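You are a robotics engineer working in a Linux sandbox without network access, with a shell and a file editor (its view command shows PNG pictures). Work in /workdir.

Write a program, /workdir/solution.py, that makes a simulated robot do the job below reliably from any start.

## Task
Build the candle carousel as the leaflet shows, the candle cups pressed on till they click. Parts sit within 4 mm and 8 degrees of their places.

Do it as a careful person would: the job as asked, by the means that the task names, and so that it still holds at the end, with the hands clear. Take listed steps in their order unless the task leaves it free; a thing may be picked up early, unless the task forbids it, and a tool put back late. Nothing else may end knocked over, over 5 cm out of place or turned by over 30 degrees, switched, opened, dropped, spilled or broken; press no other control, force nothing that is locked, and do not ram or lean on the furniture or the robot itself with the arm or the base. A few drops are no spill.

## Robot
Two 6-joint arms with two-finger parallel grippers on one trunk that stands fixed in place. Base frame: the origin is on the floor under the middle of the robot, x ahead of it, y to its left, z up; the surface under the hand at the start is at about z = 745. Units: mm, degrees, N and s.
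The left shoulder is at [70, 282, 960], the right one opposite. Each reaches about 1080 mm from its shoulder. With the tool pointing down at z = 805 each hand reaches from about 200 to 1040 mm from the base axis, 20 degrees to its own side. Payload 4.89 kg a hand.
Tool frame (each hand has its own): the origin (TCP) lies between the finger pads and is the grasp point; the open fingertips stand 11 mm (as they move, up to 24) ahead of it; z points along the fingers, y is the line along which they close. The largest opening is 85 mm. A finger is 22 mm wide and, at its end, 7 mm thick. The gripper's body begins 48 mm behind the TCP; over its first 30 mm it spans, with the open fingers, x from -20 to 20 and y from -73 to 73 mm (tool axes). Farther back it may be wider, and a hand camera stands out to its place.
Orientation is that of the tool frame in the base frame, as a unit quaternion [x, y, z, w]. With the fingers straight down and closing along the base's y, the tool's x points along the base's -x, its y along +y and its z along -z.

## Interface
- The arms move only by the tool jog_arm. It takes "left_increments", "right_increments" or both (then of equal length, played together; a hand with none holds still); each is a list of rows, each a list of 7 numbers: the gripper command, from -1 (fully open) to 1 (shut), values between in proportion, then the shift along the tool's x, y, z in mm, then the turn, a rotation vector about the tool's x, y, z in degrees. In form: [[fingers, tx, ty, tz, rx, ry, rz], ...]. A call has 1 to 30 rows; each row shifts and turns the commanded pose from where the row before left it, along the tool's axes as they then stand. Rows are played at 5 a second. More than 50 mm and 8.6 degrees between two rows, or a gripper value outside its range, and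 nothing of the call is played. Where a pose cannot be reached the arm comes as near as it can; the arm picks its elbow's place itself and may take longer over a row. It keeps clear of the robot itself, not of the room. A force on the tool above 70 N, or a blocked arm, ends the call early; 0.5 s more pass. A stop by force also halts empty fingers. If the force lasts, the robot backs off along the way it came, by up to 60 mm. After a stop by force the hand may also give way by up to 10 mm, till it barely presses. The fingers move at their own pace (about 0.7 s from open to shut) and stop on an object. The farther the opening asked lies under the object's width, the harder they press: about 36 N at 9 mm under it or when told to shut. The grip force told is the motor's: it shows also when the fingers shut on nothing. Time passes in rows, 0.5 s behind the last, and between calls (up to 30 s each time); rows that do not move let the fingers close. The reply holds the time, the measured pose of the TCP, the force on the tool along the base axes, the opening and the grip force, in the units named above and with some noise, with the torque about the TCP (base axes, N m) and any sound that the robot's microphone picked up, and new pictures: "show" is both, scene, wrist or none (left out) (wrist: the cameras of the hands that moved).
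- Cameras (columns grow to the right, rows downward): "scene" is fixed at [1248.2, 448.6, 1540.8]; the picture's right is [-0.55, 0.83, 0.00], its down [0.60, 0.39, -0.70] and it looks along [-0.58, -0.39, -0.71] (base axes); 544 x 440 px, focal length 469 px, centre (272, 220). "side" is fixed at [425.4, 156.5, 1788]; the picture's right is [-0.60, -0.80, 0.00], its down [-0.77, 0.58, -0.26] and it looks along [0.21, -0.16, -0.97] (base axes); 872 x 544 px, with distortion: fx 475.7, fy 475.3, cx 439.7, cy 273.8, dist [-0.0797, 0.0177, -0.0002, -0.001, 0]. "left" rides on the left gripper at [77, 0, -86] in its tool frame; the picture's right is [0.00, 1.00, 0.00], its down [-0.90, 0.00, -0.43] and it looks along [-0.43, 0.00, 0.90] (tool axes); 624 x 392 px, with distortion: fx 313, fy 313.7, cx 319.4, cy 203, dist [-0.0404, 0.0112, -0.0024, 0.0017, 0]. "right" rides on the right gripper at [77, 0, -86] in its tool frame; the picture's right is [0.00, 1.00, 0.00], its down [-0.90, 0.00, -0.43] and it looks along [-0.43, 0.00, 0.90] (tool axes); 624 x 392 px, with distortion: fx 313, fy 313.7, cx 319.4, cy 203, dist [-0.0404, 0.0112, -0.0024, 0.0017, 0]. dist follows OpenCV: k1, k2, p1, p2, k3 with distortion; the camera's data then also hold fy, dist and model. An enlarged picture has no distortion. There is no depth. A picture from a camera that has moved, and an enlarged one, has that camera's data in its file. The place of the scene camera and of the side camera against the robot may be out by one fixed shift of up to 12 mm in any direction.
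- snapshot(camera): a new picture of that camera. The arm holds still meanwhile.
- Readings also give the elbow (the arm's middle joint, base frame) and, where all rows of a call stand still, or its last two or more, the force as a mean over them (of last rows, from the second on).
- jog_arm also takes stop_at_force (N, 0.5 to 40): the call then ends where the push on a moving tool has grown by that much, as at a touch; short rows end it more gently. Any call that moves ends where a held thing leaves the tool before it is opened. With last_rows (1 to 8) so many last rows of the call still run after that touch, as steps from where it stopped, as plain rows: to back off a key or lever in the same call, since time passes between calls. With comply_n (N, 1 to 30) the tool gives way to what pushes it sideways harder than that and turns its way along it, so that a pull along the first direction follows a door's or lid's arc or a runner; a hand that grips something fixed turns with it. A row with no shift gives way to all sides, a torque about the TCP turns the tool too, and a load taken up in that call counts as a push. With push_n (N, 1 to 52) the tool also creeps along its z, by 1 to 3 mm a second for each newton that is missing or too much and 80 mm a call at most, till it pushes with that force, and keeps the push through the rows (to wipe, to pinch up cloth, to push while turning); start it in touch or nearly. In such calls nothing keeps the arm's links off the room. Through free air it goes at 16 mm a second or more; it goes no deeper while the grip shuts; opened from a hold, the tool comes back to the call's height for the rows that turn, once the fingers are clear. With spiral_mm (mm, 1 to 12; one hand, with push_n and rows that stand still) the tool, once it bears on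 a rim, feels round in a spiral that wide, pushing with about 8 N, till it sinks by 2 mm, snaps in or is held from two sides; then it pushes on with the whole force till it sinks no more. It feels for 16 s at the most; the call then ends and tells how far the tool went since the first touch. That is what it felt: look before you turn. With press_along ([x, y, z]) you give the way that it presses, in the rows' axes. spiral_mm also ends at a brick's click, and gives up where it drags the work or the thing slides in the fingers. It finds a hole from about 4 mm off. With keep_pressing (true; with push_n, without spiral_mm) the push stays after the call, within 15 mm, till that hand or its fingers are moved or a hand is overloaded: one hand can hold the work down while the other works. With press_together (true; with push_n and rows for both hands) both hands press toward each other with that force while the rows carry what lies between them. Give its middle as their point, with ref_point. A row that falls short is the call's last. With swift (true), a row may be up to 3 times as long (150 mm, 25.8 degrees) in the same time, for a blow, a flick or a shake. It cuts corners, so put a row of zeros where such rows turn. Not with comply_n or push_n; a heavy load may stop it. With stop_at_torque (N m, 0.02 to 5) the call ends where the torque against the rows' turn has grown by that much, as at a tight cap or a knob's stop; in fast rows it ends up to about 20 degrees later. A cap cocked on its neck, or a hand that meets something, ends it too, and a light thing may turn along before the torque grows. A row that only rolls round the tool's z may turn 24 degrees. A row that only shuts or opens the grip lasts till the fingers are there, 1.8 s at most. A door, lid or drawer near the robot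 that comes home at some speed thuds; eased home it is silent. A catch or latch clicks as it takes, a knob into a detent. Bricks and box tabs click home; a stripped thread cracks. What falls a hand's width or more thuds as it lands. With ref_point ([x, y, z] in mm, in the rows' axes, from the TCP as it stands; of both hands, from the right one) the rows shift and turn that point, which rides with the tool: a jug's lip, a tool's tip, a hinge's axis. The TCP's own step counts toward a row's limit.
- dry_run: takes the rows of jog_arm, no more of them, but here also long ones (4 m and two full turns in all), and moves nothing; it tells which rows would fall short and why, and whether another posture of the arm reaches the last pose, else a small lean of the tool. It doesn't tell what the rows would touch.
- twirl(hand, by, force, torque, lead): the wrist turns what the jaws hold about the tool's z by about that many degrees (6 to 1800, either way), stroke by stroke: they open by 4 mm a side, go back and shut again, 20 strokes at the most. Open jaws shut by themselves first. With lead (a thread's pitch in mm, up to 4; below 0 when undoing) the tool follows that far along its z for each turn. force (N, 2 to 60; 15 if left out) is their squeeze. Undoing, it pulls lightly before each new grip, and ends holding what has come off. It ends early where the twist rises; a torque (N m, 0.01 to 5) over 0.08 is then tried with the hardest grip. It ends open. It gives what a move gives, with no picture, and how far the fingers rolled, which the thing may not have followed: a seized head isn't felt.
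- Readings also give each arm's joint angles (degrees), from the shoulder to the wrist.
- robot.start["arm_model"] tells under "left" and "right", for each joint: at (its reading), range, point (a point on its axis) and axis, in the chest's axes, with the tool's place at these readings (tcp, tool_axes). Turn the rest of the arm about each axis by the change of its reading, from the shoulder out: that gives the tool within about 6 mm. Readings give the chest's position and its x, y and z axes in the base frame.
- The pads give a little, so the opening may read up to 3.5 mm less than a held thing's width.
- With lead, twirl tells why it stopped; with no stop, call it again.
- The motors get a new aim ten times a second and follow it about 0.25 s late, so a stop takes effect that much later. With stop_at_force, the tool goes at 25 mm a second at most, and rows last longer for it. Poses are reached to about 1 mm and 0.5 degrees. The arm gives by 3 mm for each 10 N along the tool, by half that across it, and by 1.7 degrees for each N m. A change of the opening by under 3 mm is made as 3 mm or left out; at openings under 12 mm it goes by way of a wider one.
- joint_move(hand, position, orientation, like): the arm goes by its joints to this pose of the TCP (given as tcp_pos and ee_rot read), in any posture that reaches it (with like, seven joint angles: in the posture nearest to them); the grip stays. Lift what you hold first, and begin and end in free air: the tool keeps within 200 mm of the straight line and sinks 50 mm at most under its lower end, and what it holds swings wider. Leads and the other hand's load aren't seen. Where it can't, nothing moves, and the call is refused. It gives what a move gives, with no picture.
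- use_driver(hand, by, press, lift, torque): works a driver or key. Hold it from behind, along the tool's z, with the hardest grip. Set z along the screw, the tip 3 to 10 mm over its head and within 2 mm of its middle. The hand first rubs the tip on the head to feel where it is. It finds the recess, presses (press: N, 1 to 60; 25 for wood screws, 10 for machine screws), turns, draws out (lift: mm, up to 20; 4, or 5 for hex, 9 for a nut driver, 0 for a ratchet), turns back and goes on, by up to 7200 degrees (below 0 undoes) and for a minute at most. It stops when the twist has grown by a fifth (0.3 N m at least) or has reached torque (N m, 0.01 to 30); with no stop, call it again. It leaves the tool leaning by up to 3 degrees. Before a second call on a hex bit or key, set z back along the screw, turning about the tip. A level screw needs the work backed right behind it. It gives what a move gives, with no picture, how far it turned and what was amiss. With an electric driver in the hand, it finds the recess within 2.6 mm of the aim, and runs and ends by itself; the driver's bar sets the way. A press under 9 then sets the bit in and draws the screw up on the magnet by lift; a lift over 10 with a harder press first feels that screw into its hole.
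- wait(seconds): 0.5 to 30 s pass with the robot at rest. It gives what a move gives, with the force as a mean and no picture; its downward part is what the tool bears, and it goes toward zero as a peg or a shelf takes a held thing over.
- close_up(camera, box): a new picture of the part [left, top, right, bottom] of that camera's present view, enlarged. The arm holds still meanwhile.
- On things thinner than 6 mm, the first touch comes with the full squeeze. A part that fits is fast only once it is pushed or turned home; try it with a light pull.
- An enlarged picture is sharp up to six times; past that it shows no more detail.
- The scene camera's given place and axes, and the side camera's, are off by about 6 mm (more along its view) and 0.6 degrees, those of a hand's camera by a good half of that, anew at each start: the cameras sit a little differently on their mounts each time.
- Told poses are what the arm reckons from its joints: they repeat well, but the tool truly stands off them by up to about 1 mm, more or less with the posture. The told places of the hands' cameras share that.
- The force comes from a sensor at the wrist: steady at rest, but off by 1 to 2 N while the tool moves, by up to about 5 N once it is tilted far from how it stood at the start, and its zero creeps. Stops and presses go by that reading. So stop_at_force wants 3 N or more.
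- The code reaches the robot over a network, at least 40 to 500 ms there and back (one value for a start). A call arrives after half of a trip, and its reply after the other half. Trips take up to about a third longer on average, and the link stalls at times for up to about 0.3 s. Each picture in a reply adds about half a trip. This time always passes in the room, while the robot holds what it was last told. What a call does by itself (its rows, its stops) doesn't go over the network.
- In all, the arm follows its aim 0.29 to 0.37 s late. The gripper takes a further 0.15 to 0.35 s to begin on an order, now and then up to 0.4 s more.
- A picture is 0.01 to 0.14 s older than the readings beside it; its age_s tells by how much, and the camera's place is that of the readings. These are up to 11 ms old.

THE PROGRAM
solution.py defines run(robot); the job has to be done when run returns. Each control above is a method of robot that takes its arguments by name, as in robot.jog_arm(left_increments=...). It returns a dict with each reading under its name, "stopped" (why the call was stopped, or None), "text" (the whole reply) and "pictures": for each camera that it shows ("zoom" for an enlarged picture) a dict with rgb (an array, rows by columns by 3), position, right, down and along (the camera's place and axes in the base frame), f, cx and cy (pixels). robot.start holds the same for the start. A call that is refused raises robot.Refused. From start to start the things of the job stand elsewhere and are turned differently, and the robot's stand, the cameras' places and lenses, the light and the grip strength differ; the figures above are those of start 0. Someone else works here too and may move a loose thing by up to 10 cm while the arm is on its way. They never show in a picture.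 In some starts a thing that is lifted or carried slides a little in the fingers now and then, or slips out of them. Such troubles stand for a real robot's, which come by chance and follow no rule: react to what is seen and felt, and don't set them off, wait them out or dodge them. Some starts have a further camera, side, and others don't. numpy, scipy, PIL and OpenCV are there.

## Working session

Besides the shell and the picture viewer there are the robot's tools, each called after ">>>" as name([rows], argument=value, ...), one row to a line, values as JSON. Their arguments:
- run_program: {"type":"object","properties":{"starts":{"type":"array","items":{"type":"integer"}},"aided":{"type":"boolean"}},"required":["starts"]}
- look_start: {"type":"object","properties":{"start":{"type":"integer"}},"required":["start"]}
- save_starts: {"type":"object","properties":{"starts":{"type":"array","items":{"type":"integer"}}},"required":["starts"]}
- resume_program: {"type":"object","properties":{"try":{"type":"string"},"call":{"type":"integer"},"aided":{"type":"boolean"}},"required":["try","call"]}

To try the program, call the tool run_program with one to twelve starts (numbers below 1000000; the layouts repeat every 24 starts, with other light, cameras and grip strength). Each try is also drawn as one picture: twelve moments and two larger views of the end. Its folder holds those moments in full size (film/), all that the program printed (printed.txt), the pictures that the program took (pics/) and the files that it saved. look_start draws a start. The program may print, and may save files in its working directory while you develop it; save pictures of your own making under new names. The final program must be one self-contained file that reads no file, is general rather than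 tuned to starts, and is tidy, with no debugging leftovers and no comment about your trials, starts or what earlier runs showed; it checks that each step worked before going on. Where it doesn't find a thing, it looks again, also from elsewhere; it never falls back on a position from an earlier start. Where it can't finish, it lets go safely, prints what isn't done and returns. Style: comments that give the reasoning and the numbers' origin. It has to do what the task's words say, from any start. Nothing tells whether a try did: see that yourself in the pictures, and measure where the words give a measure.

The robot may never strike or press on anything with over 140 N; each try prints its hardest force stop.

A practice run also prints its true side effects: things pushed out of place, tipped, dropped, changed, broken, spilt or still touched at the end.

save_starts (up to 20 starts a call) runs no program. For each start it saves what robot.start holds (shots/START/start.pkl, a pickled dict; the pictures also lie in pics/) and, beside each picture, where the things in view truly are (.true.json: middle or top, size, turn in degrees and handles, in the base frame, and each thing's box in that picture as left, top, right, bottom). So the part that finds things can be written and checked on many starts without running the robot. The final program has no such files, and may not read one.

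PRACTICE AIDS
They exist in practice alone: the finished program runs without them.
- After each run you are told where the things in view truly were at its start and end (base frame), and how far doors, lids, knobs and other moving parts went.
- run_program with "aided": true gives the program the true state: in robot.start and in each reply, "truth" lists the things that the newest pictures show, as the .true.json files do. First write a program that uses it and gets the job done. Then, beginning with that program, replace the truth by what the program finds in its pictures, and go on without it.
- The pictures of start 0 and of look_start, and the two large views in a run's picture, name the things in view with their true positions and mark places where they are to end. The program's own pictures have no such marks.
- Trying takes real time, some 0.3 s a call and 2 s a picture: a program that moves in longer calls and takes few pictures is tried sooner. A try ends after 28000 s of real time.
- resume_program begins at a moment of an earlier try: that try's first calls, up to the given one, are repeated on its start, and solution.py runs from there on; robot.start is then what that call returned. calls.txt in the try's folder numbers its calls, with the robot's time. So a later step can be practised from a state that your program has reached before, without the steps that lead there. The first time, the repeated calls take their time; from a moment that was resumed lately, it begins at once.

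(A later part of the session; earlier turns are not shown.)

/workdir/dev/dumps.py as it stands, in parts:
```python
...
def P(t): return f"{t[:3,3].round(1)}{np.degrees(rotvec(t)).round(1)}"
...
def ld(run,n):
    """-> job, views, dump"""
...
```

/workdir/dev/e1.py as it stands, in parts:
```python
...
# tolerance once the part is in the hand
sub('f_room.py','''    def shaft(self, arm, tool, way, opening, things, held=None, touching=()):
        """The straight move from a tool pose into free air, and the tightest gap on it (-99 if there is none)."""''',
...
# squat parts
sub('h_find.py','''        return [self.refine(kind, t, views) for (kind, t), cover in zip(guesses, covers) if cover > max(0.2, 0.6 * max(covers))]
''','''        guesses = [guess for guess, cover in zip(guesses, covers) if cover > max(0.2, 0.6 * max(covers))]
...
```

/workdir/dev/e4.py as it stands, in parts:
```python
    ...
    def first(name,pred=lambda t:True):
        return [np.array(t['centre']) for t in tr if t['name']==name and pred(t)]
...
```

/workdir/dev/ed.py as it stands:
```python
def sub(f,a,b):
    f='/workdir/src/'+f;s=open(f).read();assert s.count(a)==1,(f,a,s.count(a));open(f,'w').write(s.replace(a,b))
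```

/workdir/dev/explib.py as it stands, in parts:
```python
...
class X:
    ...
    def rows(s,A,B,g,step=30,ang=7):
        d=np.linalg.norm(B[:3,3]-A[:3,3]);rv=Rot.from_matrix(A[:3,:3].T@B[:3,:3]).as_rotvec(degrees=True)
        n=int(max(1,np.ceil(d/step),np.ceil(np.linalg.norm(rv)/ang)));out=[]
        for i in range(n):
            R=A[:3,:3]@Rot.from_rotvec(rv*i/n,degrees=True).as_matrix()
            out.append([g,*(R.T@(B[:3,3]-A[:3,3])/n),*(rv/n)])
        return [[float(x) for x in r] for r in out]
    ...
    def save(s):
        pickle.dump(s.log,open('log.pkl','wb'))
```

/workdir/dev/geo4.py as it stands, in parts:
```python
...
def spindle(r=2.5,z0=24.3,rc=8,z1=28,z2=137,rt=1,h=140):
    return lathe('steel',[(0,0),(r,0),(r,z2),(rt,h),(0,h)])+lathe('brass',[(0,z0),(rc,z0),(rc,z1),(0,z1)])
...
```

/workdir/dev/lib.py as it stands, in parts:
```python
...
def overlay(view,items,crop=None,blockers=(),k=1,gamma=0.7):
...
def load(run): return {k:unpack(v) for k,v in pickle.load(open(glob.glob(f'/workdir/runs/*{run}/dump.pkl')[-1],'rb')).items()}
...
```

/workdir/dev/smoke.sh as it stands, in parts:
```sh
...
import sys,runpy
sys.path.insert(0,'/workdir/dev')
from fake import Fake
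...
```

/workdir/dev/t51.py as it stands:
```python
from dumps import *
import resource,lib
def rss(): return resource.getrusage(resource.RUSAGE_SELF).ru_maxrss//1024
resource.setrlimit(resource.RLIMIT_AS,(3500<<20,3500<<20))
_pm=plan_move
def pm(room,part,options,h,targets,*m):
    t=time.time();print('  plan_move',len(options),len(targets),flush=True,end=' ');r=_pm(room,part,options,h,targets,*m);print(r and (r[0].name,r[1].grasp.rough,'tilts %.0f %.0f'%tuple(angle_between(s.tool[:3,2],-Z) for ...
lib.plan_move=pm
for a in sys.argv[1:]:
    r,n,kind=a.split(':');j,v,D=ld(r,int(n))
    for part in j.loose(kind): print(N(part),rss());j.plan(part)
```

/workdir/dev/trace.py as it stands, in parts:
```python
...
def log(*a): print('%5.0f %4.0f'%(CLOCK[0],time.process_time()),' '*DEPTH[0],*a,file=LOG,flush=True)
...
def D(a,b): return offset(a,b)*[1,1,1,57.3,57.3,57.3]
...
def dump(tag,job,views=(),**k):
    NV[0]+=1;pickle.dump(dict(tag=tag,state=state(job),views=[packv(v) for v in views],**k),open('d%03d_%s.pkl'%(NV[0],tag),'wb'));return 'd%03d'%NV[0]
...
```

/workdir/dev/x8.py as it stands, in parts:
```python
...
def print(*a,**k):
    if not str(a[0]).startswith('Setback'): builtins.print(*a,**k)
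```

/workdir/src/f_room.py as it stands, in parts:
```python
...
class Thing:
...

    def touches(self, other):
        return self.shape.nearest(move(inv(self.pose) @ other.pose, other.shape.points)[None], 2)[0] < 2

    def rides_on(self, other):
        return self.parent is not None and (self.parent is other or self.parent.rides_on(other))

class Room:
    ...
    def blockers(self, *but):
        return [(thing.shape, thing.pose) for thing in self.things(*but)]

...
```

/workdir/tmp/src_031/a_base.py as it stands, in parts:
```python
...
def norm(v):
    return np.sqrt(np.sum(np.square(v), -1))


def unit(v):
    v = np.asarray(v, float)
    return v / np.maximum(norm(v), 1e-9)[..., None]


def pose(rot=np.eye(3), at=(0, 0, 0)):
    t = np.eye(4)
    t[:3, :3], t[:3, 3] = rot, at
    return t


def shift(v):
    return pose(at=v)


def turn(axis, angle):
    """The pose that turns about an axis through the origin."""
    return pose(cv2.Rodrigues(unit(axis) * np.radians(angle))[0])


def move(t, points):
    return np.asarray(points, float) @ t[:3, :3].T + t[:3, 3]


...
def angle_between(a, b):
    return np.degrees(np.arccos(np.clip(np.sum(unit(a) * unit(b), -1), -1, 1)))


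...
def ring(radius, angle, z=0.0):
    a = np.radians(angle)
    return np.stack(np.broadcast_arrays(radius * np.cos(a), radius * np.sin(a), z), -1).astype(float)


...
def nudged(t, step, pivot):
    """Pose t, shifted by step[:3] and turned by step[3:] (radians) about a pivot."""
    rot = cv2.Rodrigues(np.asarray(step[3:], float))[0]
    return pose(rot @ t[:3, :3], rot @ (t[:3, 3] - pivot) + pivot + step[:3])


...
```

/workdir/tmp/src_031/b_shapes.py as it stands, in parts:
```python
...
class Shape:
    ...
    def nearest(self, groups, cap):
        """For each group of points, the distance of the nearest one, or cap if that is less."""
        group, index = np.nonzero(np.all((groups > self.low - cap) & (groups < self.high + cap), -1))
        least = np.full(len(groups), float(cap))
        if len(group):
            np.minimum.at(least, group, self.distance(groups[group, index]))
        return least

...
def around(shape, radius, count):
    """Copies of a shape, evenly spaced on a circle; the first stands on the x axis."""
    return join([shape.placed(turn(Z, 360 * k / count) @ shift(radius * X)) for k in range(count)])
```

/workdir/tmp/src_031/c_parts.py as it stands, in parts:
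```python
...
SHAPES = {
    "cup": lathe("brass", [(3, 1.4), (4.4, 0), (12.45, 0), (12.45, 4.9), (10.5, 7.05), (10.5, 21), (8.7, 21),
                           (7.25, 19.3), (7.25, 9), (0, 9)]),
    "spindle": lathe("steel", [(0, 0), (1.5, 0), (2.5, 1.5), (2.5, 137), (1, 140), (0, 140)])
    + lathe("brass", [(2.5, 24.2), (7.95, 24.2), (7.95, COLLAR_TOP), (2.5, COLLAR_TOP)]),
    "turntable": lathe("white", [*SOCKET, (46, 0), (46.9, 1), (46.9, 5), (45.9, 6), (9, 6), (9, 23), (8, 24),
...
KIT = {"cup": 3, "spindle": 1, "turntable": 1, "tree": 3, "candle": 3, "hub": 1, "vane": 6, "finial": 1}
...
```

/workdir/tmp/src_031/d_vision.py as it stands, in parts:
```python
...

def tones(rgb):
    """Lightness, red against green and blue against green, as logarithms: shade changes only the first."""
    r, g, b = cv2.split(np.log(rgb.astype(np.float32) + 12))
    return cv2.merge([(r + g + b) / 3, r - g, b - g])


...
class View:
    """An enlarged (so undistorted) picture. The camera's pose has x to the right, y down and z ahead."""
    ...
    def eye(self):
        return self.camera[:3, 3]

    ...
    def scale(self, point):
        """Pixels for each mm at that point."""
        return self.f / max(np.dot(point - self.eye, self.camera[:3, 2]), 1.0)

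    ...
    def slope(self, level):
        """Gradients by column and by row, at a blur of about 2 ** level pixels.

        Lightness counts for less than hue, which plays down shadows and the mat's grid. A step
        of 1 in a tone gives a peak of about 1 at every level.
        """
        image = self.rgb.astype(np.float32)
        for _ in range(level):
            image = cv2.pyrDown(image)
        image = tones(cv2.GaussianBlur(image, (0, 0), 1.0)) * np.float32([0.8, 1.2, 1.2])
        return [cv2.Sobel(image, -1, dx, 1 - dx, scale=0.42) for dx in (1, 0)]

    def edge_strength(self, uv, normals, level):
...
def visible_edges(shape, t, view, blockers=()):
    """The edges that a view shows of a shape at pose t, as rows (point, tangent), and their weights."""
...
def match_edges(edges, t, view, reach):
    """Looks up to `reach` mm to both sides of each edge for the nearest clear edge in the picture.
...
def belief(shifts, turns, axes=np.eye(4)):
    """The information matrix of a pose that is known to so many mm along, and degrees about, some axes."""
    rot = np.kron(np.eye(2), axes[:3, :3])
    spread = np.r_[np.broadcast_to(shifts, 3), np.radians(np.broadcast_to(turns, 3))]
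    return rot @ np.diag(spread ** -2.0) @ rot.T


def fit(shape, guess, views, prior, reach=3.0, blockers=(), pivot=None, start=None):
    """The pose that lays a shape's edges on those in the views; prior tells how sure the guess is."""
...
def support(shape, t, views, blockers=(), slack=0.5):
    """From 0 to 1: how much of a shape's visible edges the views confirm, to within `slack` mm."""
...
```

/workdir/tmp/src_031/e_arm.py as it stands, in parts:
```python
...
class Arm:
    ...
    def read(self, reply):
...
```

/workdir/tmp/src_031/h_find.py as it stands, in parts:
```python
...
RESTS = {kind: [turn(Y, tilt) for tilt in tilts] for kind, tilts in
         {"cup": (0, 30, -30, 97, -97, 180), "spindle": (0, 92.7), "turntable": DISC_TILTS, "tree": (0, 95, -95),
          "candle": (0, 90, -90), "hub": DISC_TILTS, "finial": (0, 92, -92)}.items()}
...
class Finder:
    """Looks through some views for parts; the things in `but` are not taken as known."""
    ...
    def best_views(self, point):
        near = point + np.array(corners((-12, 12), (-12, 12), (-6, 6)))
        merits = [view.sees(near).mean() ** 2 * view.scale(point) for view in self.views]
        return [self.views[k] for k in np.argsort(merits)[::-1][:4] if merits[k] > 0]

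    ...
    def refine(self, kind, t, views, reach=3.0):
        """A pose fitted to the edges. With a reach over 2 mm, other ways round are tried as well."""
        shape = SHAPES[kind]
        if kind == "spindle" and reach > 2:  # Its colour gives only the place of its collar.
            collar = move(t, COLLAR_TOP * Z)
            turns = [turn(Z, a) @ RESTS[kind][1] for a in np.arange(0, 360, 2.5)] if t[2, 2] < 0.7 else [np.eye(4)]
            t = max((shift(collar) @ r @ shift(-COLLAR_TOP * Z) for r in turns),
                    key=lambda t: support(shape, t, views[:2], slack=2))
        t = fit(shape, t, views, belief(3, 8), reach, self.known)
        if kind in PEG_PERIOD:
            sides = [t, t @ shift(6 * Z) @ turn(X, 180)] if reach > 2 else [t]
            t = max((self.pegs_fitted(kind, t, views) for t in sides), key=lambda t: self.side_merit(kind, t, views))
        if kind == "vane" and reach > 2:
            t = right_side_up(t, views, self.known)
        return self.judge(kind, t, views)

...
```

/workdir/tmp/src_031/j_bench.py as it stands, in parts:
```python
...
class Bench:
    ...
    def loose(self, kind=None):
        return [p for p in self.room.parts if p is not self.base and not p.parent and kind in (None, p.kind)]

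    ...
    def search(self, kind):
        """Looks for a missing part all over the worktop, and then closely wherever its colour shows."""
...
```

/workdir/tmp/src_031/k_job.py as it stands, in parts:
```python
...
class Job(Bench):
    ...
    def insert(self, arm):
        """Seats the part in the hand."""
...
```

View /workdir/tmp/a.png

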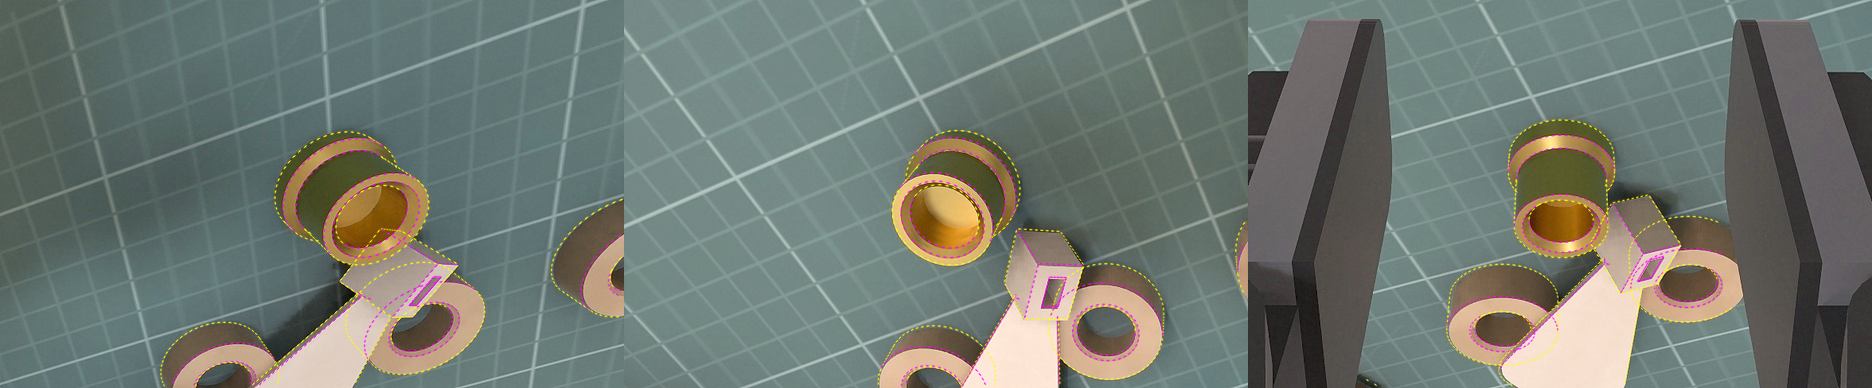

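```bash
cd /workdir && export OMP_NUM_THREADS=1 OPENBLAS_NUM_THREADS=1 && cat > /tmp/e.py <<'E'
from ed import sub
sub('f_room.py','''    def touches(self, other):
        return self.shape.nearest(move(inv(self.pose) @ other.pose, other.shape.points)[None], 2)[0] < 2
''','''    def touches(self, other):
        """A loose part counts from 5 mm off, as it does no harm to brush it in passing."""
        gap = 5 if other.kind in KIT and not other.parent else 2
        return self.shape.nearest(move(inv(self.pose) @ other.pose, other.shape.points)[None], gap)[0] < gap
''')
E
cd dev && PYTHONPATH=. python3 /tmp/e.py && python3 t51.py 031_start1364:21:cup; cat > t60.py <<'E'
from dumps import *
import lib,re
MIX=np.float32([[.8/3,1.2,0],[.8/3,-1.2,-1.2],[.8/3,0,1.2]])
old=View.slope
def make(s):
    @functools.lru_cache(16)
    def slope(self,level):
        image=self.rgb.astype(np.float32)
        for _ in range(level): image=cv2.pyrDown(image)
        image=cv2.GaussianBlur(image,(0,0),1.0);around=cv2.GaussianBlur(image,(0,0),s)+12
        return [cv2.Sobel(image,-1,dx,1-dx,scale=.42)/around@MIX for dx in (1,0)]
    return slope
V={'old':old,'3':make(3),'6':make(6)}
rng=np.random.default_rng(int(sys.argv[1]));rows=[]
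runs=sorted(glob.glob('/workdir/runs/03[01]_start*'))[int(sys.argv[1])::2]
for rd in runs:
    run=os.path.basename(rd);fs=sorted(glob.glob(rd+'/d*_review.pkl'))[1:]
    for f in fs[rng.integers(2)::2]:
        n=int(os.path.basename(f)[1:4]);j,views,D=ld(run,n)
        if D['doubted'] is None or len(views)>4: continue
        p=j.room.parts[D['doubted']];bl=j.room.blockers(p);sh=p.shape
        starts=[nudged(p.pose,np.r_[unit(rng.normal(size=3))*7,unit(rng.normal(size=3))*.4],p.centre) for _ in range(3)]
        row=[]
        for k,sl in V.items():
            View.slope=sl
            t=fit(sh,p.pose,views,belief(3,8),3,bl);s=support(sh,t,views,bl)
            if k=='old': t0=t
            bad=[0];good=0
            for st in starts:
                u=fit(sh,st,views,belief(3,8),3,bl);d=norm(move(u,sh.middle)-move(t,sh.middle));a=angle_between(u[:3,2],t[:3,2])
                if d>2.5 or a>8: bad.append(support(sh,u,views,bl))
                else: good+=1
            row+=[s,max(bad),good,norm(move(t,sh.middle)-move(t0,sh.middle)),angle_between(t[:3,2],t0[:3,2])]
        rows.append((run,n,p.kind,p.centre,row))
pickle.dump(rows,open(f'/tmp/t60_{sys.argv[1]}.pkl','wb'))
E
(python3 t60.py 0 & python3 t60.py 1; wait); cat > /tmp/b.py <<'E'
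import pickle,numpy as np
np.set_printoptions(precision=2,suppress=True,linewidth=200)
R=sum((pickle.load(open(f'/tmp/t60_{i}.pkl','rb')) for i in (0,1)),[])
for kind in sorted({r[2] for r in R}):
    A=np.array([r[4] for r in R if r[2]==kind]).reshape(sum(r[2]==kind for r in R),-1,5)
    print(kind,len(A))
    for v in range(A.shape[1]): print('   sup',np.percentile(A[:,v,0],[0,10,50]),'bad',np.percentile(A[:,v,1],[50,90,100]),'margin',np.percentile(A[:,v,0]-A[:,v,1],[0,10,50]),'conv %.2f'%A[:,v,2].mean(),'d',np.percentile(A[:,v,3],[50,100]),'a',np.percentile(A[:,v,4],[50,100]))
E
python3 /tmp/b.py
```

```text
cup[710 159 765]t0 94
  plan_move 40 1 ('left', False, 'tilts 0 0') 0.5s 115 MB
candle 36
   sup [0.45 0.61 0.83] bad [0.34 0.45 0.5 ] margin [0.22 0.3  0.43] conv 0.28 d [0. 0.] a [0. 0.]
   sup [0.47 0.62 0.84] bad [0.34 0.46 0.52] margin [0.23 0.28 0.47] conv 0.28 d [0.04 0.24] a [0.04 0.36]
   sup [0.47 0.62 0.85] bad [0.33 0.45 0.51] margin [0.22 0.28 0.49] conv 0.31 d [0.06 0.33] a [0.06 0.38]
cup 33
   sup [0.72 0.85 0.91] bad [0.45 0.55 0.61] margin [0.26 0.37 0.44] conv 0.09 d [0. 0.] a [0. 0.]
   sup [0.72 0.87 0.91] bad [0.45 0.56 0.61] margin [0.3  0.36 0.45] conv 0.09 d [0.04 0.11] a [0.14 0.34]
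   sup [0.72 0.87 0.92] bad [0.47 0.56 0.61] margin [0.3  0.36 0.44] conv 0.09 d [0.06 0.23] a [0.22 0.56]
finial 12
   sup [0.77 0.84 0.88] bad [0.42 0.5  0.55] margin [0.34 0.38 0.45] conv 0.08 d [0. 0.] a [0. 0.]
   sup [0.79 0.86 0.89] bad [0.42 0.5  0.52] margin [0.39 0.4  0.46] conv 0.08 d [0.03 0.21] a [0.08 0.35]
   sup [0.79 0.87 0.9 ] bad [0.41 0.49 0.51] margin [0.41 0.42 0.48] conv 0.08 d [0.05 0.32] a [0.17 0.58]
hub 12
   sup [0.63 0.65 0.68] bad [0.21 0.24 0.25] margin [0.42 0.43 0.46] conv 0.08 d [0. 0.] a [0. 0.]
   sup [0.64 0.66 0.68] bad [0.21 0.23 0.24] margin [0.44 0.44 0.47] conv 0.08 d [0.04 0.13] a [0.07 0.17]
   sup [0.64 0.66 0.68] bad [0.2  0.23 0.24] margin [0.44 0.45 0.47] conv 0.08 d [0.07 0.18] a [0.1  0.25]
spindle 12
   sup [0.45 0.51 0.82] bad [0.25 0.36 0.37] margin [0.18 0.24 0.51] conv 0.00 d [0. 0.] a [0. 0.]
   sup [0.45 0.51 0.83] bad [0.25 0.36 0.37] margin [0.18 0.24 0.51] conv 0.00 d [0.06 0.29] a [0.03 0.08]
   sup [0.44 0.51 0.83] bad [0.25 0.36 0.37] margin [0.18 0.24 0.52] conv 0.00 d [0.12 0.32] a [0.04 0.19]
tree 37
   sup [0.69 0.7  0.76] bad [0.32 0.39 0.51] margin [0.3  0.36 0.43] conv 0.22 d [0. 0.] a [0. 0.]
   sup [0.69 0.7  0.76] bad [0.32 0.39 0.48] margin [0.29 0.37 0.44] conv 0.22 d [0.02 0.07] a [0.04 0.26]
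   sup [0.69 0.7  0.75] bad [0.32 0.4  0.5 ] margin [0.31 0.35 0.44] conv 0.19 d [0.03 0.11] a [0.05 0.39]
turntable 8
   sup [0.71 0.73 0.76] bad [0.2  0.29 0.3 ] margin [0.49 0.5  0.58] conv 1.00 d [0. 0.] a [0. 0.]
   sup [0.73 0.74 0.77] bad [0.21 0.3  0.31] margin [0.45 0.47 0.58] conv 0.88 d [0.1  0.15] a [0.09 0.13]
   sup [0.73 0.74 0.76] bad [0.18 0.3  0.3 ] margin [0.47 0.49 0.59] conv 1.00 d [0.15 0.21] a [0.14 0.19]
vane 66
   sup [0.18 0.59 0.87] bad [0.3  0.43 0.62] margin [-0.06  0.28  0.54] conv 0.14 d [0. 0.] a [0. 0.]
   sup [0.18 0.6  0.88] bad [0.31 0.46 0.53] margin [-0.06  0.33  0.54] conv 0.11 d [0.06 0.62] a [0.25 0.94]
   sup [0.18 0.6  0.88] bad [0.3  0.47 0.64] margin [-0.07  0.27  0.55] conv 0.11 d [0.08 0.88] a [0.44 1.64]
```

```bash
cd /workdir && export OMP_NUM_THREADS=1 OPENBLAS_NUM_THREADS=1 && cat >> /tmp/b.py <<'E'
for r in R:
    if r[4][0]<.6: print(r[:4],np.array(r[4][::5]))
E
python3 /tmp/b.py | tail -22; cat > /tmp/a.py <<'E'
import sys; sys.path.insert(0,'/workdir/dev')
from dumps import *
src=open('/workdir/dev/t60.py').read();exec(src[src.index('MIX='):src.index('rng=')])
V['12']=make(12)
for run,n in (('031_start1355',49),('031_start1355',58),('031_start1355',1),('031_start1355',70)):
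    j,views,D=ld(run,n);sh=SHAPES['candle'];f=Finder(j.room,views,j.loose('candle'));vs=f.best_views(np.array([954,232,775.]))
    out=[]
    for k,sl in V.items():
        View.slope=sl;s=f.refine('candle',shift([954,232,744]),vs);out.append((k,round(s.edges,2),s.pose[:3,3].round(1).tolist()))
    print(out)
E
cd dev; python3 /tmp/a.py
```

```text
   sup [0.69 0.7  0.76] bad [0.32 0.39 0.48] margin [0.29 0.37 0.44] conv 0.22 d [0.02 0.07] a [0.04 0.26]
   sup [0.69 0.7  0.75] bad [0.32 0.4  0.5 ] margin [0.31 0.35 0.44] conv 0.19 d [0.03 0.11] a [0.05 0.39]
turntable 8
   sup [0.71 0.73 0.76] bad [0.2  0.29 0.3 ] margin [0.49 0.5  0.58] conv 1.00 d [0. 0.] a [0. 0.]
   sup [0.73 0.74 0.77] bad [0.21 0.3  0.31] margin [0.45 0.47 0.58] conv 0.88 d [0.1  0.15] a [0.09 0.13]
   sup [0.73 0.74 0.76] bad [0.18 0.3  0.3 ] margin [0.47 0.49 0.59] conv 1.00 d [0.15 0.21] a [0.14 0.19]
vane 66
   sup [0.18 0.59 0.87] bad [0.3  0.43 0.62] margin [-0.06  0.28  0.54] conv 0.14 d [0. 0.] a [0. 0.]
   sup [0.18 0.6  0.88] bad [0.31 0.46 0.53] margin [-0.06  0.33  0.54] conv 0.11 d [0.06 0.62] a [0.25 0.94]
   sup [0.18 0.6  0.88] bad [0.3  0.47 0.64] margin [-0.07  0.27  0.55] conv 0.11 d [0.08 0.88] a [0.44 1.64]
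('030_start313', 101, 'vane', array([769.91, 308.91, 762.5 ])) [0.35 0.36 0.36]
('030_start315', 103, 'vane', array([769.6 , 303.72, 764.4 ])) [0.47 0.47 0.47]
('031_start1357', 69, 'vane', array([ 749.19, -260.2 ,  768.22])) [0.5  0.51 0.51]
('031_start1360', 18, 'spindle', array([ 764.19, -145.89,  823.05])) [0.45 0.45 0.44]
('031_start1364', 101, 'candle', array([947.11,  -2.  , 752.09])) [0.49 0.49 0.48]
('031_start1364', 127, 'candle', array([947.32,   6.11, 750.94])) [0.58 0.59 0.59]
('030_start322', 53, 'candle', array([610.71, 323.21, 754.41])) [0.45 0.47 0.47]
('031_start1351', 82, 'vane', array([ 751.41, -229.64,  773.8 ])) [0.18 0.18 0.18]
('031_start1355', 23, 'spindle', array([ 763.49, -145.2 ,  821.76])) [0.49 0.49 0.49]
('031_start1355', 105, 'vane', array([699.71, 410.09, 758.6 ])) [0.51 0.52 0.53]
('031_start1361', 93, 'vane', array([749.23, 310.84, 763.26])) [0.36 0.36 0.35]
('031_start1365', 96, 'vane', array([688.89, 151.07, 771.95])) [0.35 0.35 0.34]
[('old', np.float64(0.4), [954.2, 232.2, 743.5]), ('3', np.float64(0.54), [954.0, 232.2, 743.6]), ('6', np.float64(0.62), [953.9, 232.2, 743.6]), ('12', np.float64(0.66), [953.8, 232.2, 743.6])]
[('old', np.float64(0.37), [953.8, 232.3, 744.1]), ('3', np.float64(0.5), [953.7, 232.2, 744.2]), ('6', np.float64(0.61), [953.6, 232.2, 744.2]), ('12', np.float64(0.66), [953.5, 232.2, 744.2])]
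[('old', np.float64(0.35), [954.0, 232.4, 744.2]), ('3', np.float64(0.49), [953.8, 232.3, 744.3]), ('6', np.float64(0.61), [953.7, 232.3, 744.3]), ('12', np.float64(0.67), [953.6, 232.3, 744.4])]
[('old', np.float64(0.82), [953.7, 232.5, 743.9]), ('3', np.float64(0.84), [953.7, 232.4, 744.0]), ('6', np.float64(0.84), [953.6, 232.4, 744.1]), ('12', np.float64(0.84), [953.6, 232.4, 744.1])]
```

```bash
cd /workdir && export OMP_NUM_THREADS=1 OPENBLAS_NUM_THREADS=1 && cat > /tmp/e.py <<'E'
from ed import sub
sub('d_vision.py','''        """Gradients by column and by row, at a blur of about 2 ** level pixels.

        Lightness counts for less than hue, which plays down shadows and the mat's grid. A step
        of 1 in a tone gives a peak of about 1 at every level.
        """
        image = self.rgb.astype(np.float32)
        for _ in range(level):
            image = cv2.pyrDown(image)
        image = tones(cv2.GaussianBlur(image, (0, 0), 1.0)) * np.float32([0.8, 1.2, 1.2])
        return [cv2.Sobel(image, -1, dx, 1 - dx, scale=0.42) for dx in (1, 0)]
''','''        """The tones' gradients by column and by row, at a blur of about 2 ** level pixels.

        Lightness counts for less than hue, which plays down shadows and the mat's grid. A step
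        of 1 in a tone gives a peak of about 1 at every level. Each colour's change is taken against
        its mean round about, as true logarithms would shift a blurred edge toward its dark side.
        """
        image = self.rgb.astype(np.float32)
        for _ in range(level):
            image = cv2.pyrDown(image)
        image, mean = cv2.GaussianBlur(image, (0, 0), 1), cv2.GaussianBlur(image, (0, 0), 6) + BLACK
        mix = TONES * [[0.8], [1.2], [1.2]]
        return [cv2.transform(cv2.Sobel(image, -1, dx, 1 - dx, scale=0.42) / mean, mix) for dx in (1, 0)]
''')
sub('d_vision.py','''def tones(rgb):
    """Lightness, red against green and blue against green, as logarithms: shade changes only the first."""
    r, g, b = cv2.split(np.log(rgb.astype(np.float32) + 12))
    return cv2.merge([(r + g + b) / 3, r - g, b - g])
''','''TONES = np.array([(1 / 3, 1 / 3, 1 / 3), (1, -1, 0), (0, -1, 1)])
BLACK = 12  # added to each colour, so that the grain in dark places doesn't count as hue


def tones(rgb):
    """Lightness, red against green and blue against green, as logarithms: shade changes only the first."""
    return cv2.transform(np.log(rgb.astype(np.float32) + BLACK), TONES)
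''')
E
cd dev && PYTHONPATH=. python3 /tmp/e.py; cat > /tmp/a.py <<'E'
import sys; sys.path.insert(0,'/workdir/dev')
from dumps import *
ims=[]
for run,n in (('031_start1360',18),('031_start1355',23)):
    j,views,D=ld(run,n);p=j.room.parts[D['doubted']];f=Finder(j.room,views,j.loose());vs=f.best_views(p.centre)
    s=f.refine('spindle',p.pose,vs);print(P(p.pose),P(s.pose),s.edges,s.colour,bool(s))
    for v in vs:
        e,w=visible_edges(p.shape,s.pose,v,f.known);within=max(.5,1.2/v.scale(s.centre))
        pts,across,miss,clear=match_edges(e,s.pose,v,2*within)
        print('  scale %.2f'%v.scale(s.centre),'miss',np.percentile(abs(miss),[15,50,85]),'clear',np.percentile(clear,[15,50,85]),support(p.shape,s.pose,[v],f.known))
        ims.append(overlay(v,[]))
cv2.imwrite('/workdir/tmp/a.png',np.vstack([np.hstack(ims[i:i+3]) for i in (0,3)]))
E
python3 /tmp/a.py
```

```text
[ 767.2 -145.4  753.1][ 0.3 -2.5  3.6] [ 765.3 -146.1  754.2][-0.7  0.9  1.7] 0.7640413095257667 0.5970158258366858 True
  scale 6.97 miss [0.04 0.15 0.37] clear [0.31 0.65 0.8 ] 0.7472129989044377
  scale 2.98 miss [0.05 0.18 0.52] clear [0.51 0.7  0.84] 0.7642385964657409
  scale 2.93 miss [0.06 0.22 0.46] clear [0.58 0.73 0.84] 0.7806786934340301
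[ 766.9 -144.6  751.8][ 0.4 -2.8  2.1] [ 766.  -145.5  752.1][-1.1  0.4  0. ] 0.5953554184408101 0.591708280232353 True
  scale 7.04 miss [0.04 0.2  0.45] clear [0.15 0.45 0.83] 0.5913506875854564
  scale 2.87 miss [0.04 0.14 0.43] clear [0.47 0.69 0.85] 0.8029074554760179
  scale 2.25 miss [0.17 0.6  1.  ] clear [0.47 0.7  0.83] 0.39175183969624344
```

View /workdir/tmp/a.png

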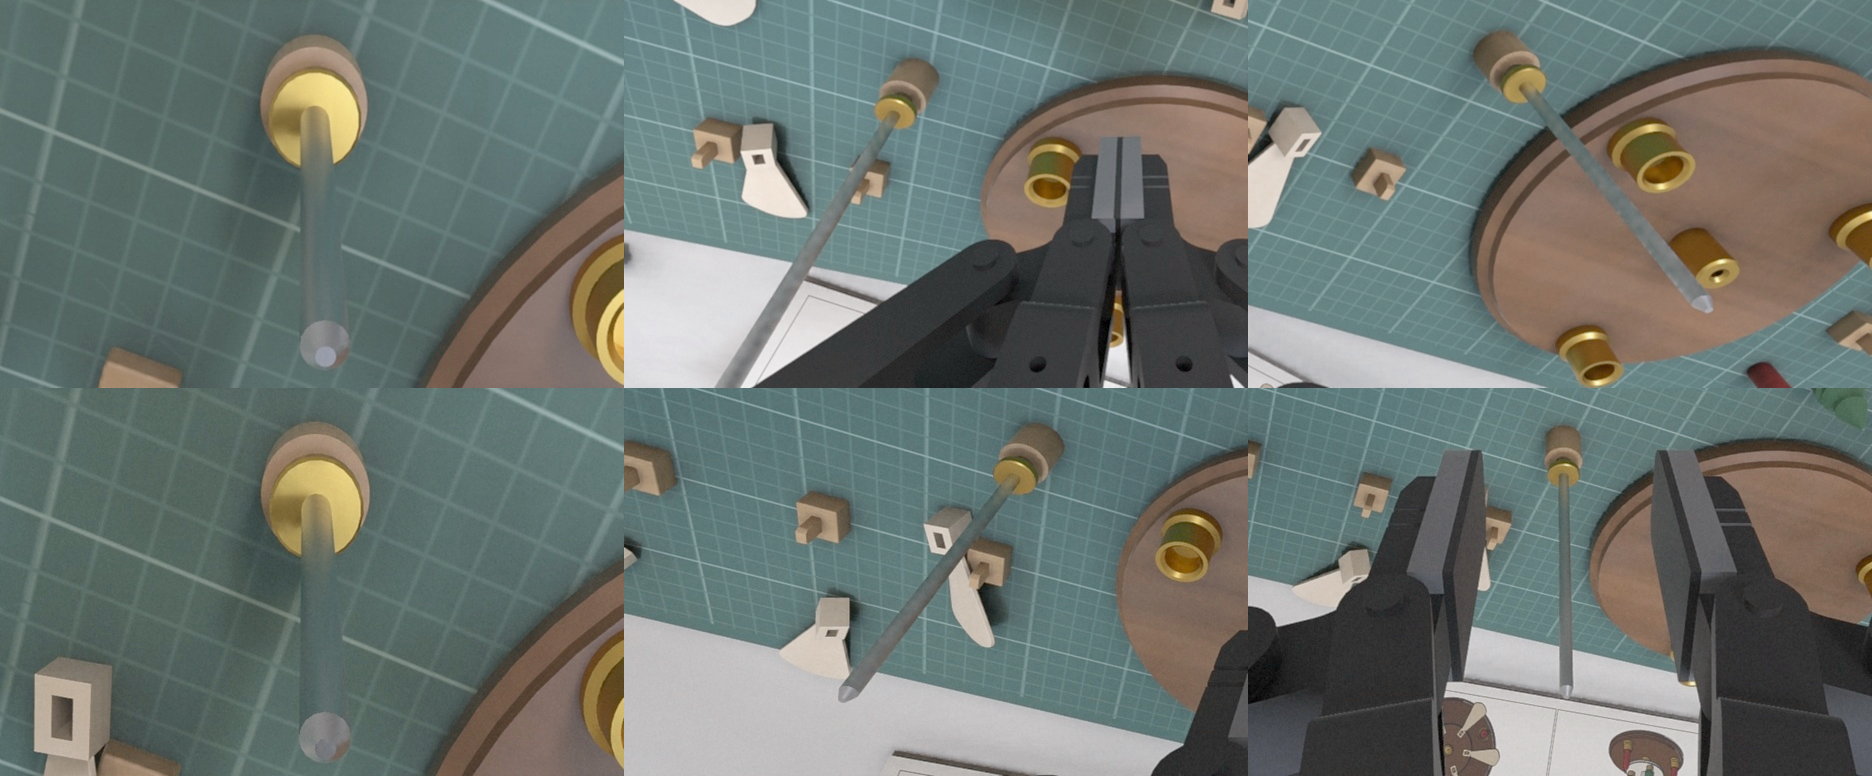

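```bash
cd /workdir && export OMP_NUM_THREADS=1 OPENBLAS_NUM_THREADS=1 && cat > /tmp/a.py <<'E'
import sys; sys.path.insert(0,'/workdir/dev')
from dumps import *
import re
out=[]
for rd in sorted(glob.glob('/workdir/runs/029_*')+glob.glob('/workdir/runs/03[01]_*')):
    L=open(rd+'/log.txt').read();n=int(re.search(r'fetch spindle.*?review d(\d+)',L,re.S).group(1));row=[]
    for m in (1,n):
        j,views,D=ld(os.path.basename(rd),m);p=j.room.parts[D['doubted']];f=Finder(j.room,views,j.loose());vs=f.best_views(p.centre)
        s=f.refine('spindle',p.pose,vs);row+=[s.edges,angle_between(s.pose[:3,2],Z),s.pose[2,3]]
    out.append(row)
np.save(sys.argv[1],out)
E
cd dev; python3 /tmp/a.py /tmp/o0.npy; cat > /tmp/e.py <<'E'
from ed import sub
sub('h_find.py','''            turns = [turn(Z, a) @ RESTS[kind][1] for a in np.arange(0, 360, 2.5)] if t[2, 2] < 0.7 else [np.eye(4)]
''','''            turns = ([turn(Z, a) @ RESTS[kind][1] for a in np.arange(0, 360, 2.5)] if t[2, 2] < 0.7 else
                     [turn(ring(1, a), lean) for lean in (0.8, 2, 3.5) for a in range(0, 360, 30)])
''')
E
PYTHONPATH=. python3 /tmp/e.py;  python3 /tmp/a.py /tmp/o1.npy; python3 -c "
import numpy as np;np.set_printoptions(precision=2,suppress=True,linewidth=200);print(np.c_[np.load('/tmp/o0.npy'),np.load('/tmp/o1.npy')][:,[0,6,1,7,2,8,3,9,4,10,5,11]])"
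```

```text
Traceback (most recent call last):
  File "/tmp/a.py", line 8, in <module>
    j,views,D=ld(os.path.basename(rd),m);p=j.room.parts[D['doubted']];f=Finder(j.room,views,j.loose());vs=f.best_views(p.centre)
                                                        ~^^^^^^^^^^^
KeyError: 'doubted'
Traceback (most recent call last):
  File "/tmp/a.py", line 8, in <module>
    j,views,D=ld(os.path.basename(rd),m);p=j.room.parts[D['doubted']];f=Finder(j.room,views,j.loose());vs=f.best_views(p.centre)
                                                        ~^^^^^^^^^^^
KeyError: 'doubted'
Traceback (most recent call last):
  File "<string>", line 2, in <module>
    import numpy as np;np.set_printoptions(precision=2,suppress=True,linewidth=200);print(np.c_[np.load('/tmp/o0.npy'),np.load('/tmp/o1.npy')][:,[0,6,1,7,2,8,3,9,4,10,5,11]])
                                                                                                ~~~~~~~^^^^^^^^^^^^^^^
FileNotFoundError: [Errno 2] No such file or directory: '/tmp/o0.npy'
```

```bash
cd /workdir/dev && export OMP_NUM_THREADS=1 OPENBLAS_NUM_THREADS=1 && cat > /tmp/a.py <<'E'
import sys; sys.path.insert(0,'/workdir/dev')
from dumps import *
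import re,lib
if sys.argv[1].endswith('0.npy'):
    exec(open('/workdir/tmp/src_031/h_find.py').read(),lib.__dict__);Finder=lib.Finder
out=[]
for rd in sorted(glob.glob('/workdir/runs/029_*')+glob.glob('/workdir/runs/03[01]_*')):
    L=open(rd+'/log.txt').read();n=int(re.search(r'fetch spindle.*?review d(\d+)',L,re.S).group(1));row=[]
    for m in (int(re.search(r'review d(\d+)',L).group(1)),n):
        j,views,D=ld(os.path.basename(rd),m);p=j.loose('spindle')[0];f=Finder(j.room,views,j.loose());vs=f.best_views(p.centre)
        s=f.refine('spindle',p.pose,vs);row+=[s.edges,angle_between(s.pose[:3,2],Z),s.pose[2,3]]
    out.append(row)
np.save(sys.argv[1],out)
E
python3 /tmp/a.py /tmp/o0.npy &  python3 /tmp/a.py /tmp/o1.npy; wait; python3 -c "
import numpy as np;np.set_printoptions(precision=2,suppress=True,linewidth=200);print(np.c_[np.load('/tmp/o0.npy'),np.load('/tmp/o1.npy')][:,[0,6,1,7,2,8,3,9,4,10,5,11]])"
```

```text
[[  0.75   0.75   1.33   1.33 752.67 752.67   0.83   0.83   1.17   1.18 752.67 752.67]
 [  0.77   0.77   1.42   1.42 753.83 753.81   0.91   0.91   1.31   1.31 753.55 753.55]
 [  0.68   0.68   1.49   1.48 754.24 754.25   0.78   0.78   1.21   1.21 753.84 753.84]
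 [  0.6    0.67   2.02   1.3  753.66 753.91   0.79   0.79   1.36   1.36 753.7  753.7 ]
 [  0.66   0.67   1.2    1.33 753.6  753.62   0.78   0.78   1.43   1.43 753.73 753.73]
 [  0.76   0.75   1.13   1.14 753.19 753.19   0.83   0.83   1.23   1.23 753.55 753.55]
 [  0.72   0.72   1.48   1.49 754.02 754.     0.88   0.88   1.38   1.38 754.23 754.23]
 [  0.75   0.75   1.16   1.14 753.96 753.94   0.87   0.87   1.13   1.13 753.75 753.75]
 [  0.72   0.71   0.47   1.31 753.81 753.04   0.81   0.81   1.24   1.24 753.29 753.29]
 [  0.68   0.68   1.51   1.52 752.79 752.79   0.83   0.83   1.25   1.26 753.56 753.56]
 [  0.73   0.73   1.29   1.29 755.19 755.2    0.86   0.86   1.07   1.07 754.06 754.06]
 [  0.72   0.72   1.51   1.52 754.06 754.06   0.83   0.83   1.33   1.33 754.24 754.25]
 [  0.42   0.35   0.65   5.52 753.05 755.55   0.85   0.85   1.32   1.32 754.17 754.15]
 [  0.67   0.67   0.5    1.01 753.28 753.6    0.79   0.79   1.27   1.27 753.8  753.8 ]
 [  0.75   0.75   1.29   1.3  753.67 753.67   0.87   0.87   1.34   1.34 753.78 753.78]
 [  0.51   0.52   1.07   1.53 752.52 752.49   0.69   0.67   1.17   1.05 754.16 754.2 ]
 [  0.68   0.69   1.32   1.32 753.71 753.71   0.75   0.75   1.21   1.21 754.74 754.73]
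 [  0.72   0.72   1.43   1.45 753.88 753.9    0.87   0.87   1.31   1.31 753.6  753.6 ]
 [  0.66   0.66   1.43   1.43 753.71 753.7    0.84   0.84   1.36   1.36 753.71 753.71]
 [  0.68   0.67   0.59   1.25 754.89 754.33   0.86   0.86   1.27   1.27 754.73 754.73]
 [  0.68   0.68   1.7    1.75 754.13 754.16   0.8    0.8    1.29   1.29 753.93 753.93]
 [  0.66   0.66   1.26   1.28 753.25 753.25   0.81   0.81   1.22   1.22 753.68 753.68]
 [  0.73   0.73   1.13   1.14 753.38 753.38   0.83   0.83   1.24   1.24 753.95 753.95]
 [  0.61   0.61   0.94   0.73 754.75 754.56   0.6    0.59   1.17   1.17 752.07 752.21]
 [  0.74   0.73   0.98   0.99 752.72 752.72   0.84   0.84   1.35   1.35 753.79 753.8 ]
 [  0.71   0.71   1.21   1.21 753.88 753.88   0.9    0.9    1.19   1.19 754.19 754.19]
 [  0.64   0.61   2.34   1.17 752.98 753.47   0.76   0.76   1.11   1.11 754.22 754.22]
 [  0.72   0.72   1.14   1.16 753.21 753.21   0.89   0.88   1.27   1.26 753.56 753.56]
 [  0.73   0.73   1.41   1.41 753.59 753.59   0.84   0.84   1.34   1.34 753.81 753.81]
 [  0.69   0.69   0.92   0.92 752.62 752.62   0.9    0.9    1.1    1.1  752.23 752.23]]
```

```bash
cd /workdir/dev && export OMP_NUM_THREADS=1 OPENBLAS_NUM_THREADS=1 && cat > /tmp/e.py <<'E'
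from ed import sub
sub('h_find.py','''            turns = ([turn(Z, a) @ RESTS[kind][1] for a in np.arange(0, 360, 2.5)] if t[2, 2] < 0.7 else
                     [turn(ring(1, a), lean) for lean in (0.8, 2, 3.5) for a in range(0, 360, 30)])
''','''            turns = [turn(Z, a) @ RESTS[kind][1] for a in np.arange(0, 360, 2.5)] if t[2, 2] < 0.7 else [np.eye(4)]
''')
E
PYTHONPATH=. python3 /tmp/e.py; cat t49.py; cat ../src/a_base.py | sed -n 1,96p; sed -n '/^class Shape/,/^def /p' ../src/b_shapes.py
```

```text
# kinematic dry run with ghosts all over the carousel and at the loose parts' places
import t35
from t35 import *
for s in map(int,sys.argv[1:]):
    j=layout(s);room=j.room;stack={'base':[j.base]}
    for kind,(on,seats,_) in SEATS.items():
        stack[kind]=[Thing(kind,SHAPES[kind],p.pose@t) for p in stack[on] for t in seats];room.ghosts+=stack[kind]
    room.ghosts+=[Thing(p.kind,p.shape,p.pose) for p in j.loose()]
    go(j,s)
import functools
import itertools

import cv2
import numpy as np
from numpy.linalg import inv
from scipy.spatial import ConvexHull
from scipy.spatial.transform import Rotation

X, Y, Z = np.eye(3)


# ---------------------------------------------------------------------------------------------
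# Poses: 4 x 4 matrices, in mm. Angles are in degrees unless a comment says otherwise.
# ---------------------------------------------------------------------------------------------

def norm(v):
    return np.sqrt(np.sum(np.square(v), -1))


def unit(v):
    v = np.asarray(v, float)
    return v / np.maximum(norm(v), 1e-9)[..., None]


def pose(rot=np.eye(3), at=(0, 0, 0)):
    t = np.eye(4)
    t[:3, :3], t[:3, 3] = rot, at
    return t


def shift(v):
    return pose(at=v)


def turn(axis, angle):
    """The pose that turns about an axis through the origin."""
    return pose(cv2.Rodrigues(unit(axis) * np.radians(angle))[0])


def move(t, points):
    return np.asarray(points, float) @ t[:3, :3].T + t[:3, 3]


def move_each(poses, points):
    """The points as each of a stack of poses moves them."""
    return points @ poses[:, :3, :3].transpose(0, 2, 1) + poses[:, None, :3, 3]


def turn_about(point, axis, angle):
    return shift(point) @ turn(axis, angle) @ shift(-np.asarray(point, float))


def rotvec(rot):
    """Rotation vector, in radians."""
    return Rotation.from_matrix(rot[..., :3, :3]).as_rotvec()


def angle_between(a, b):
    return np.degrees(np.arccos(np.clip(np.sum(unit(a) * unit(b), -1), -1, 1)))


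def swing(a, b):
    """The smallest turn that takes direction a to direction b."""
    axis = np.cross(a, b)
    if norm(axis) < 1e-9:
        axis = np.cross(a, X if abs(unit(a)[0]) < 0.9 else Y)
    return turn(axis, angle_between(a, b))


def heading(v):
    return np.degrees(np.arctan2(v[..., 1], v[..., 0]))


def wrap(angle, period=360.0):
    return (angle + period / 2) % period - period / 2


def ring(radius, angle, z=0.0):
    a = np.radians(angle)
    return np.stack(np.broadcast_arrays(radius * np.cos(a), radius * np.sin(a), z), -1).astype(float)


def skew(v):
    return np.cross(np.eye(3), v)


def nudged(t, step, pivot):
    """Pose t, shifted by step[:3] and turned by step[3:] (radians) about a pivot."""
    rot = cv2.Rodrigues(np.asarray(step[3:], float))[0]
    return pose(rot @ t[:3, :3], rot @ (t[:3, 3] - pivot) + pivot + step[:3])


def offset(t, ref, point=(0, 0, 0)):
    """How far pose t stands off ref: the shift of one of its points, then the turn in radians."""
    return np.r_[move(t, point) - move(ref, point), rotvec(t[:3, :3] @ ref[:3, :3].T)]
class Shape:
    """A union of convex solids.

    solids: for each, rows (outward normal, distance from the origin), with the name of its colour in coats.
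    edges:  rows (point, tangent, the normals of the two faces that meet there, 1 if it is a crease,
            the radius if they are strips of one curved face). With no crease it shows only on the outline.
    skin:   rows (point, normal) spread over the surface, with the name of its colour in paint.
    """

    def __init__(self, solids, coats, edges, skin, paint):
        self.solids, self.coats, self.edges, self.skin, self.paint = solids, np.array(coats), edges, skin, paint
        self.planes = np.vstack(solids)
        self.starts = np.cumsum([0] + [len(s) for s in solids[:-1]])
        self.points = np.vstack([edges[edges[:, 12] > 0, :3], skin[:, :3]])
        self.corners = self.points[ConvexHull(self.points).vertices]
        self.low, self.high = self.points.min(0), self.points.max(0)
        self.middle = (self.low + self.high) / 2
        self.radius = norm(self.corners - self.middle).max()

    def __add__(self, other):
        return Shape(self.solids + other.solids, np.r_[self.coats, other.coats], np.vstack([self.edges, other.edges]),
                     np.vstack([self.skin, other.skin]), np.r_[self.paint, other.paint])

    def placed(self, t):
        rot = t[:3, :3].T
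        solids = [np.c_[s[:, :3] @ rot, s[:, 3] + s[:, :3] @ rot @ t[:3, 3]] for s in self.solids]
        e = self.edges
        edges = np.c_[move(t, e[:, :3]), e[:, 3:6] @ rot, e[:, 6:9] @ rot, e[:, 9:12] @ rot, e[:, 12:]]
        return Shape(solids, self.coats, edges, np.c_[move(t, self.skin[:, :3]), self.skin[:, 3:] @ rot], self.paint)

    def distance(self, points):
        """Signed distance from the surface; never too large, a little too small off the corners."""
        heights = self.planes[:, :3] @ points.T - self.planes[:, 3:]
        return np.maximum.reduceat(heights, self.starts).min(0)

    def nearest(self, groups, cap):
        """For each group of points, the distance of the nearest one, or cap if that is less."""
        group, index = np.nonzero(np.all((groups > self.low - cap) & (groups < self.high + cap), -1))
        least = np.full(len(groups), float(cap))
        if len(group):
            np.minimum.at(least, group, self.distance(groups[group, index]))
        return least

    def hides(self, points, eye, grow=-0.3):
        """Which points have this shape between them and the eye.

        The first 2.5 mm of a ray don't count, so the rim of a bore shows although solids have no bores.
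        """
        rays = eye - points
        heights = self.planes[:, :3] @ points.T - self.planes[:, 3:] - grow
        rates = self.planes[:, :3] @ unit(rays).T + 1e-12
        crossing = -heights / rates
        enter = np.maximum.reduceat(np.where(rates < 0, crossing, 2.5), self.starts)
        leave = np.minimum.reduceat(np.where(rates > 0, crossing, norm(rays)), self.starts)
        return (leave > enter).any(0)

    def showing(self, eye):
        """The edges on the outline and the creases between faces turned to the eye.

        Gives their points, their tangents and weights: a crease counts half, as the light may hide it.
        """
        rays = eye - self.edges[:, :3]
        first = np.einsum("ij,ij->i", rays, self.edges[:, 6:9])
        second = np.einsum("ij,ij->i", rays, self.edges[:, 9:12])
        outline = first * second < 0
        keep = outline | (first > 0) & (self.edges[:, 12] > 0)
        e, first, second, outline = self.edges[keep], first[keep], second[keep], outline[keep]
        # On a curved face the outline runs where the normal is square to the ray, between two strips.
        between = np.where(outline, first / (first - second + 1e-12) - 0.5, 0) * e[:, 13]
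        return e[:, :3] + between[:, None] * (e[:, 9:12] - e[:, 6:9]), e[:, 3:6], np.where(outline, 1.0, 0.5)


def along(a, b, step):
```

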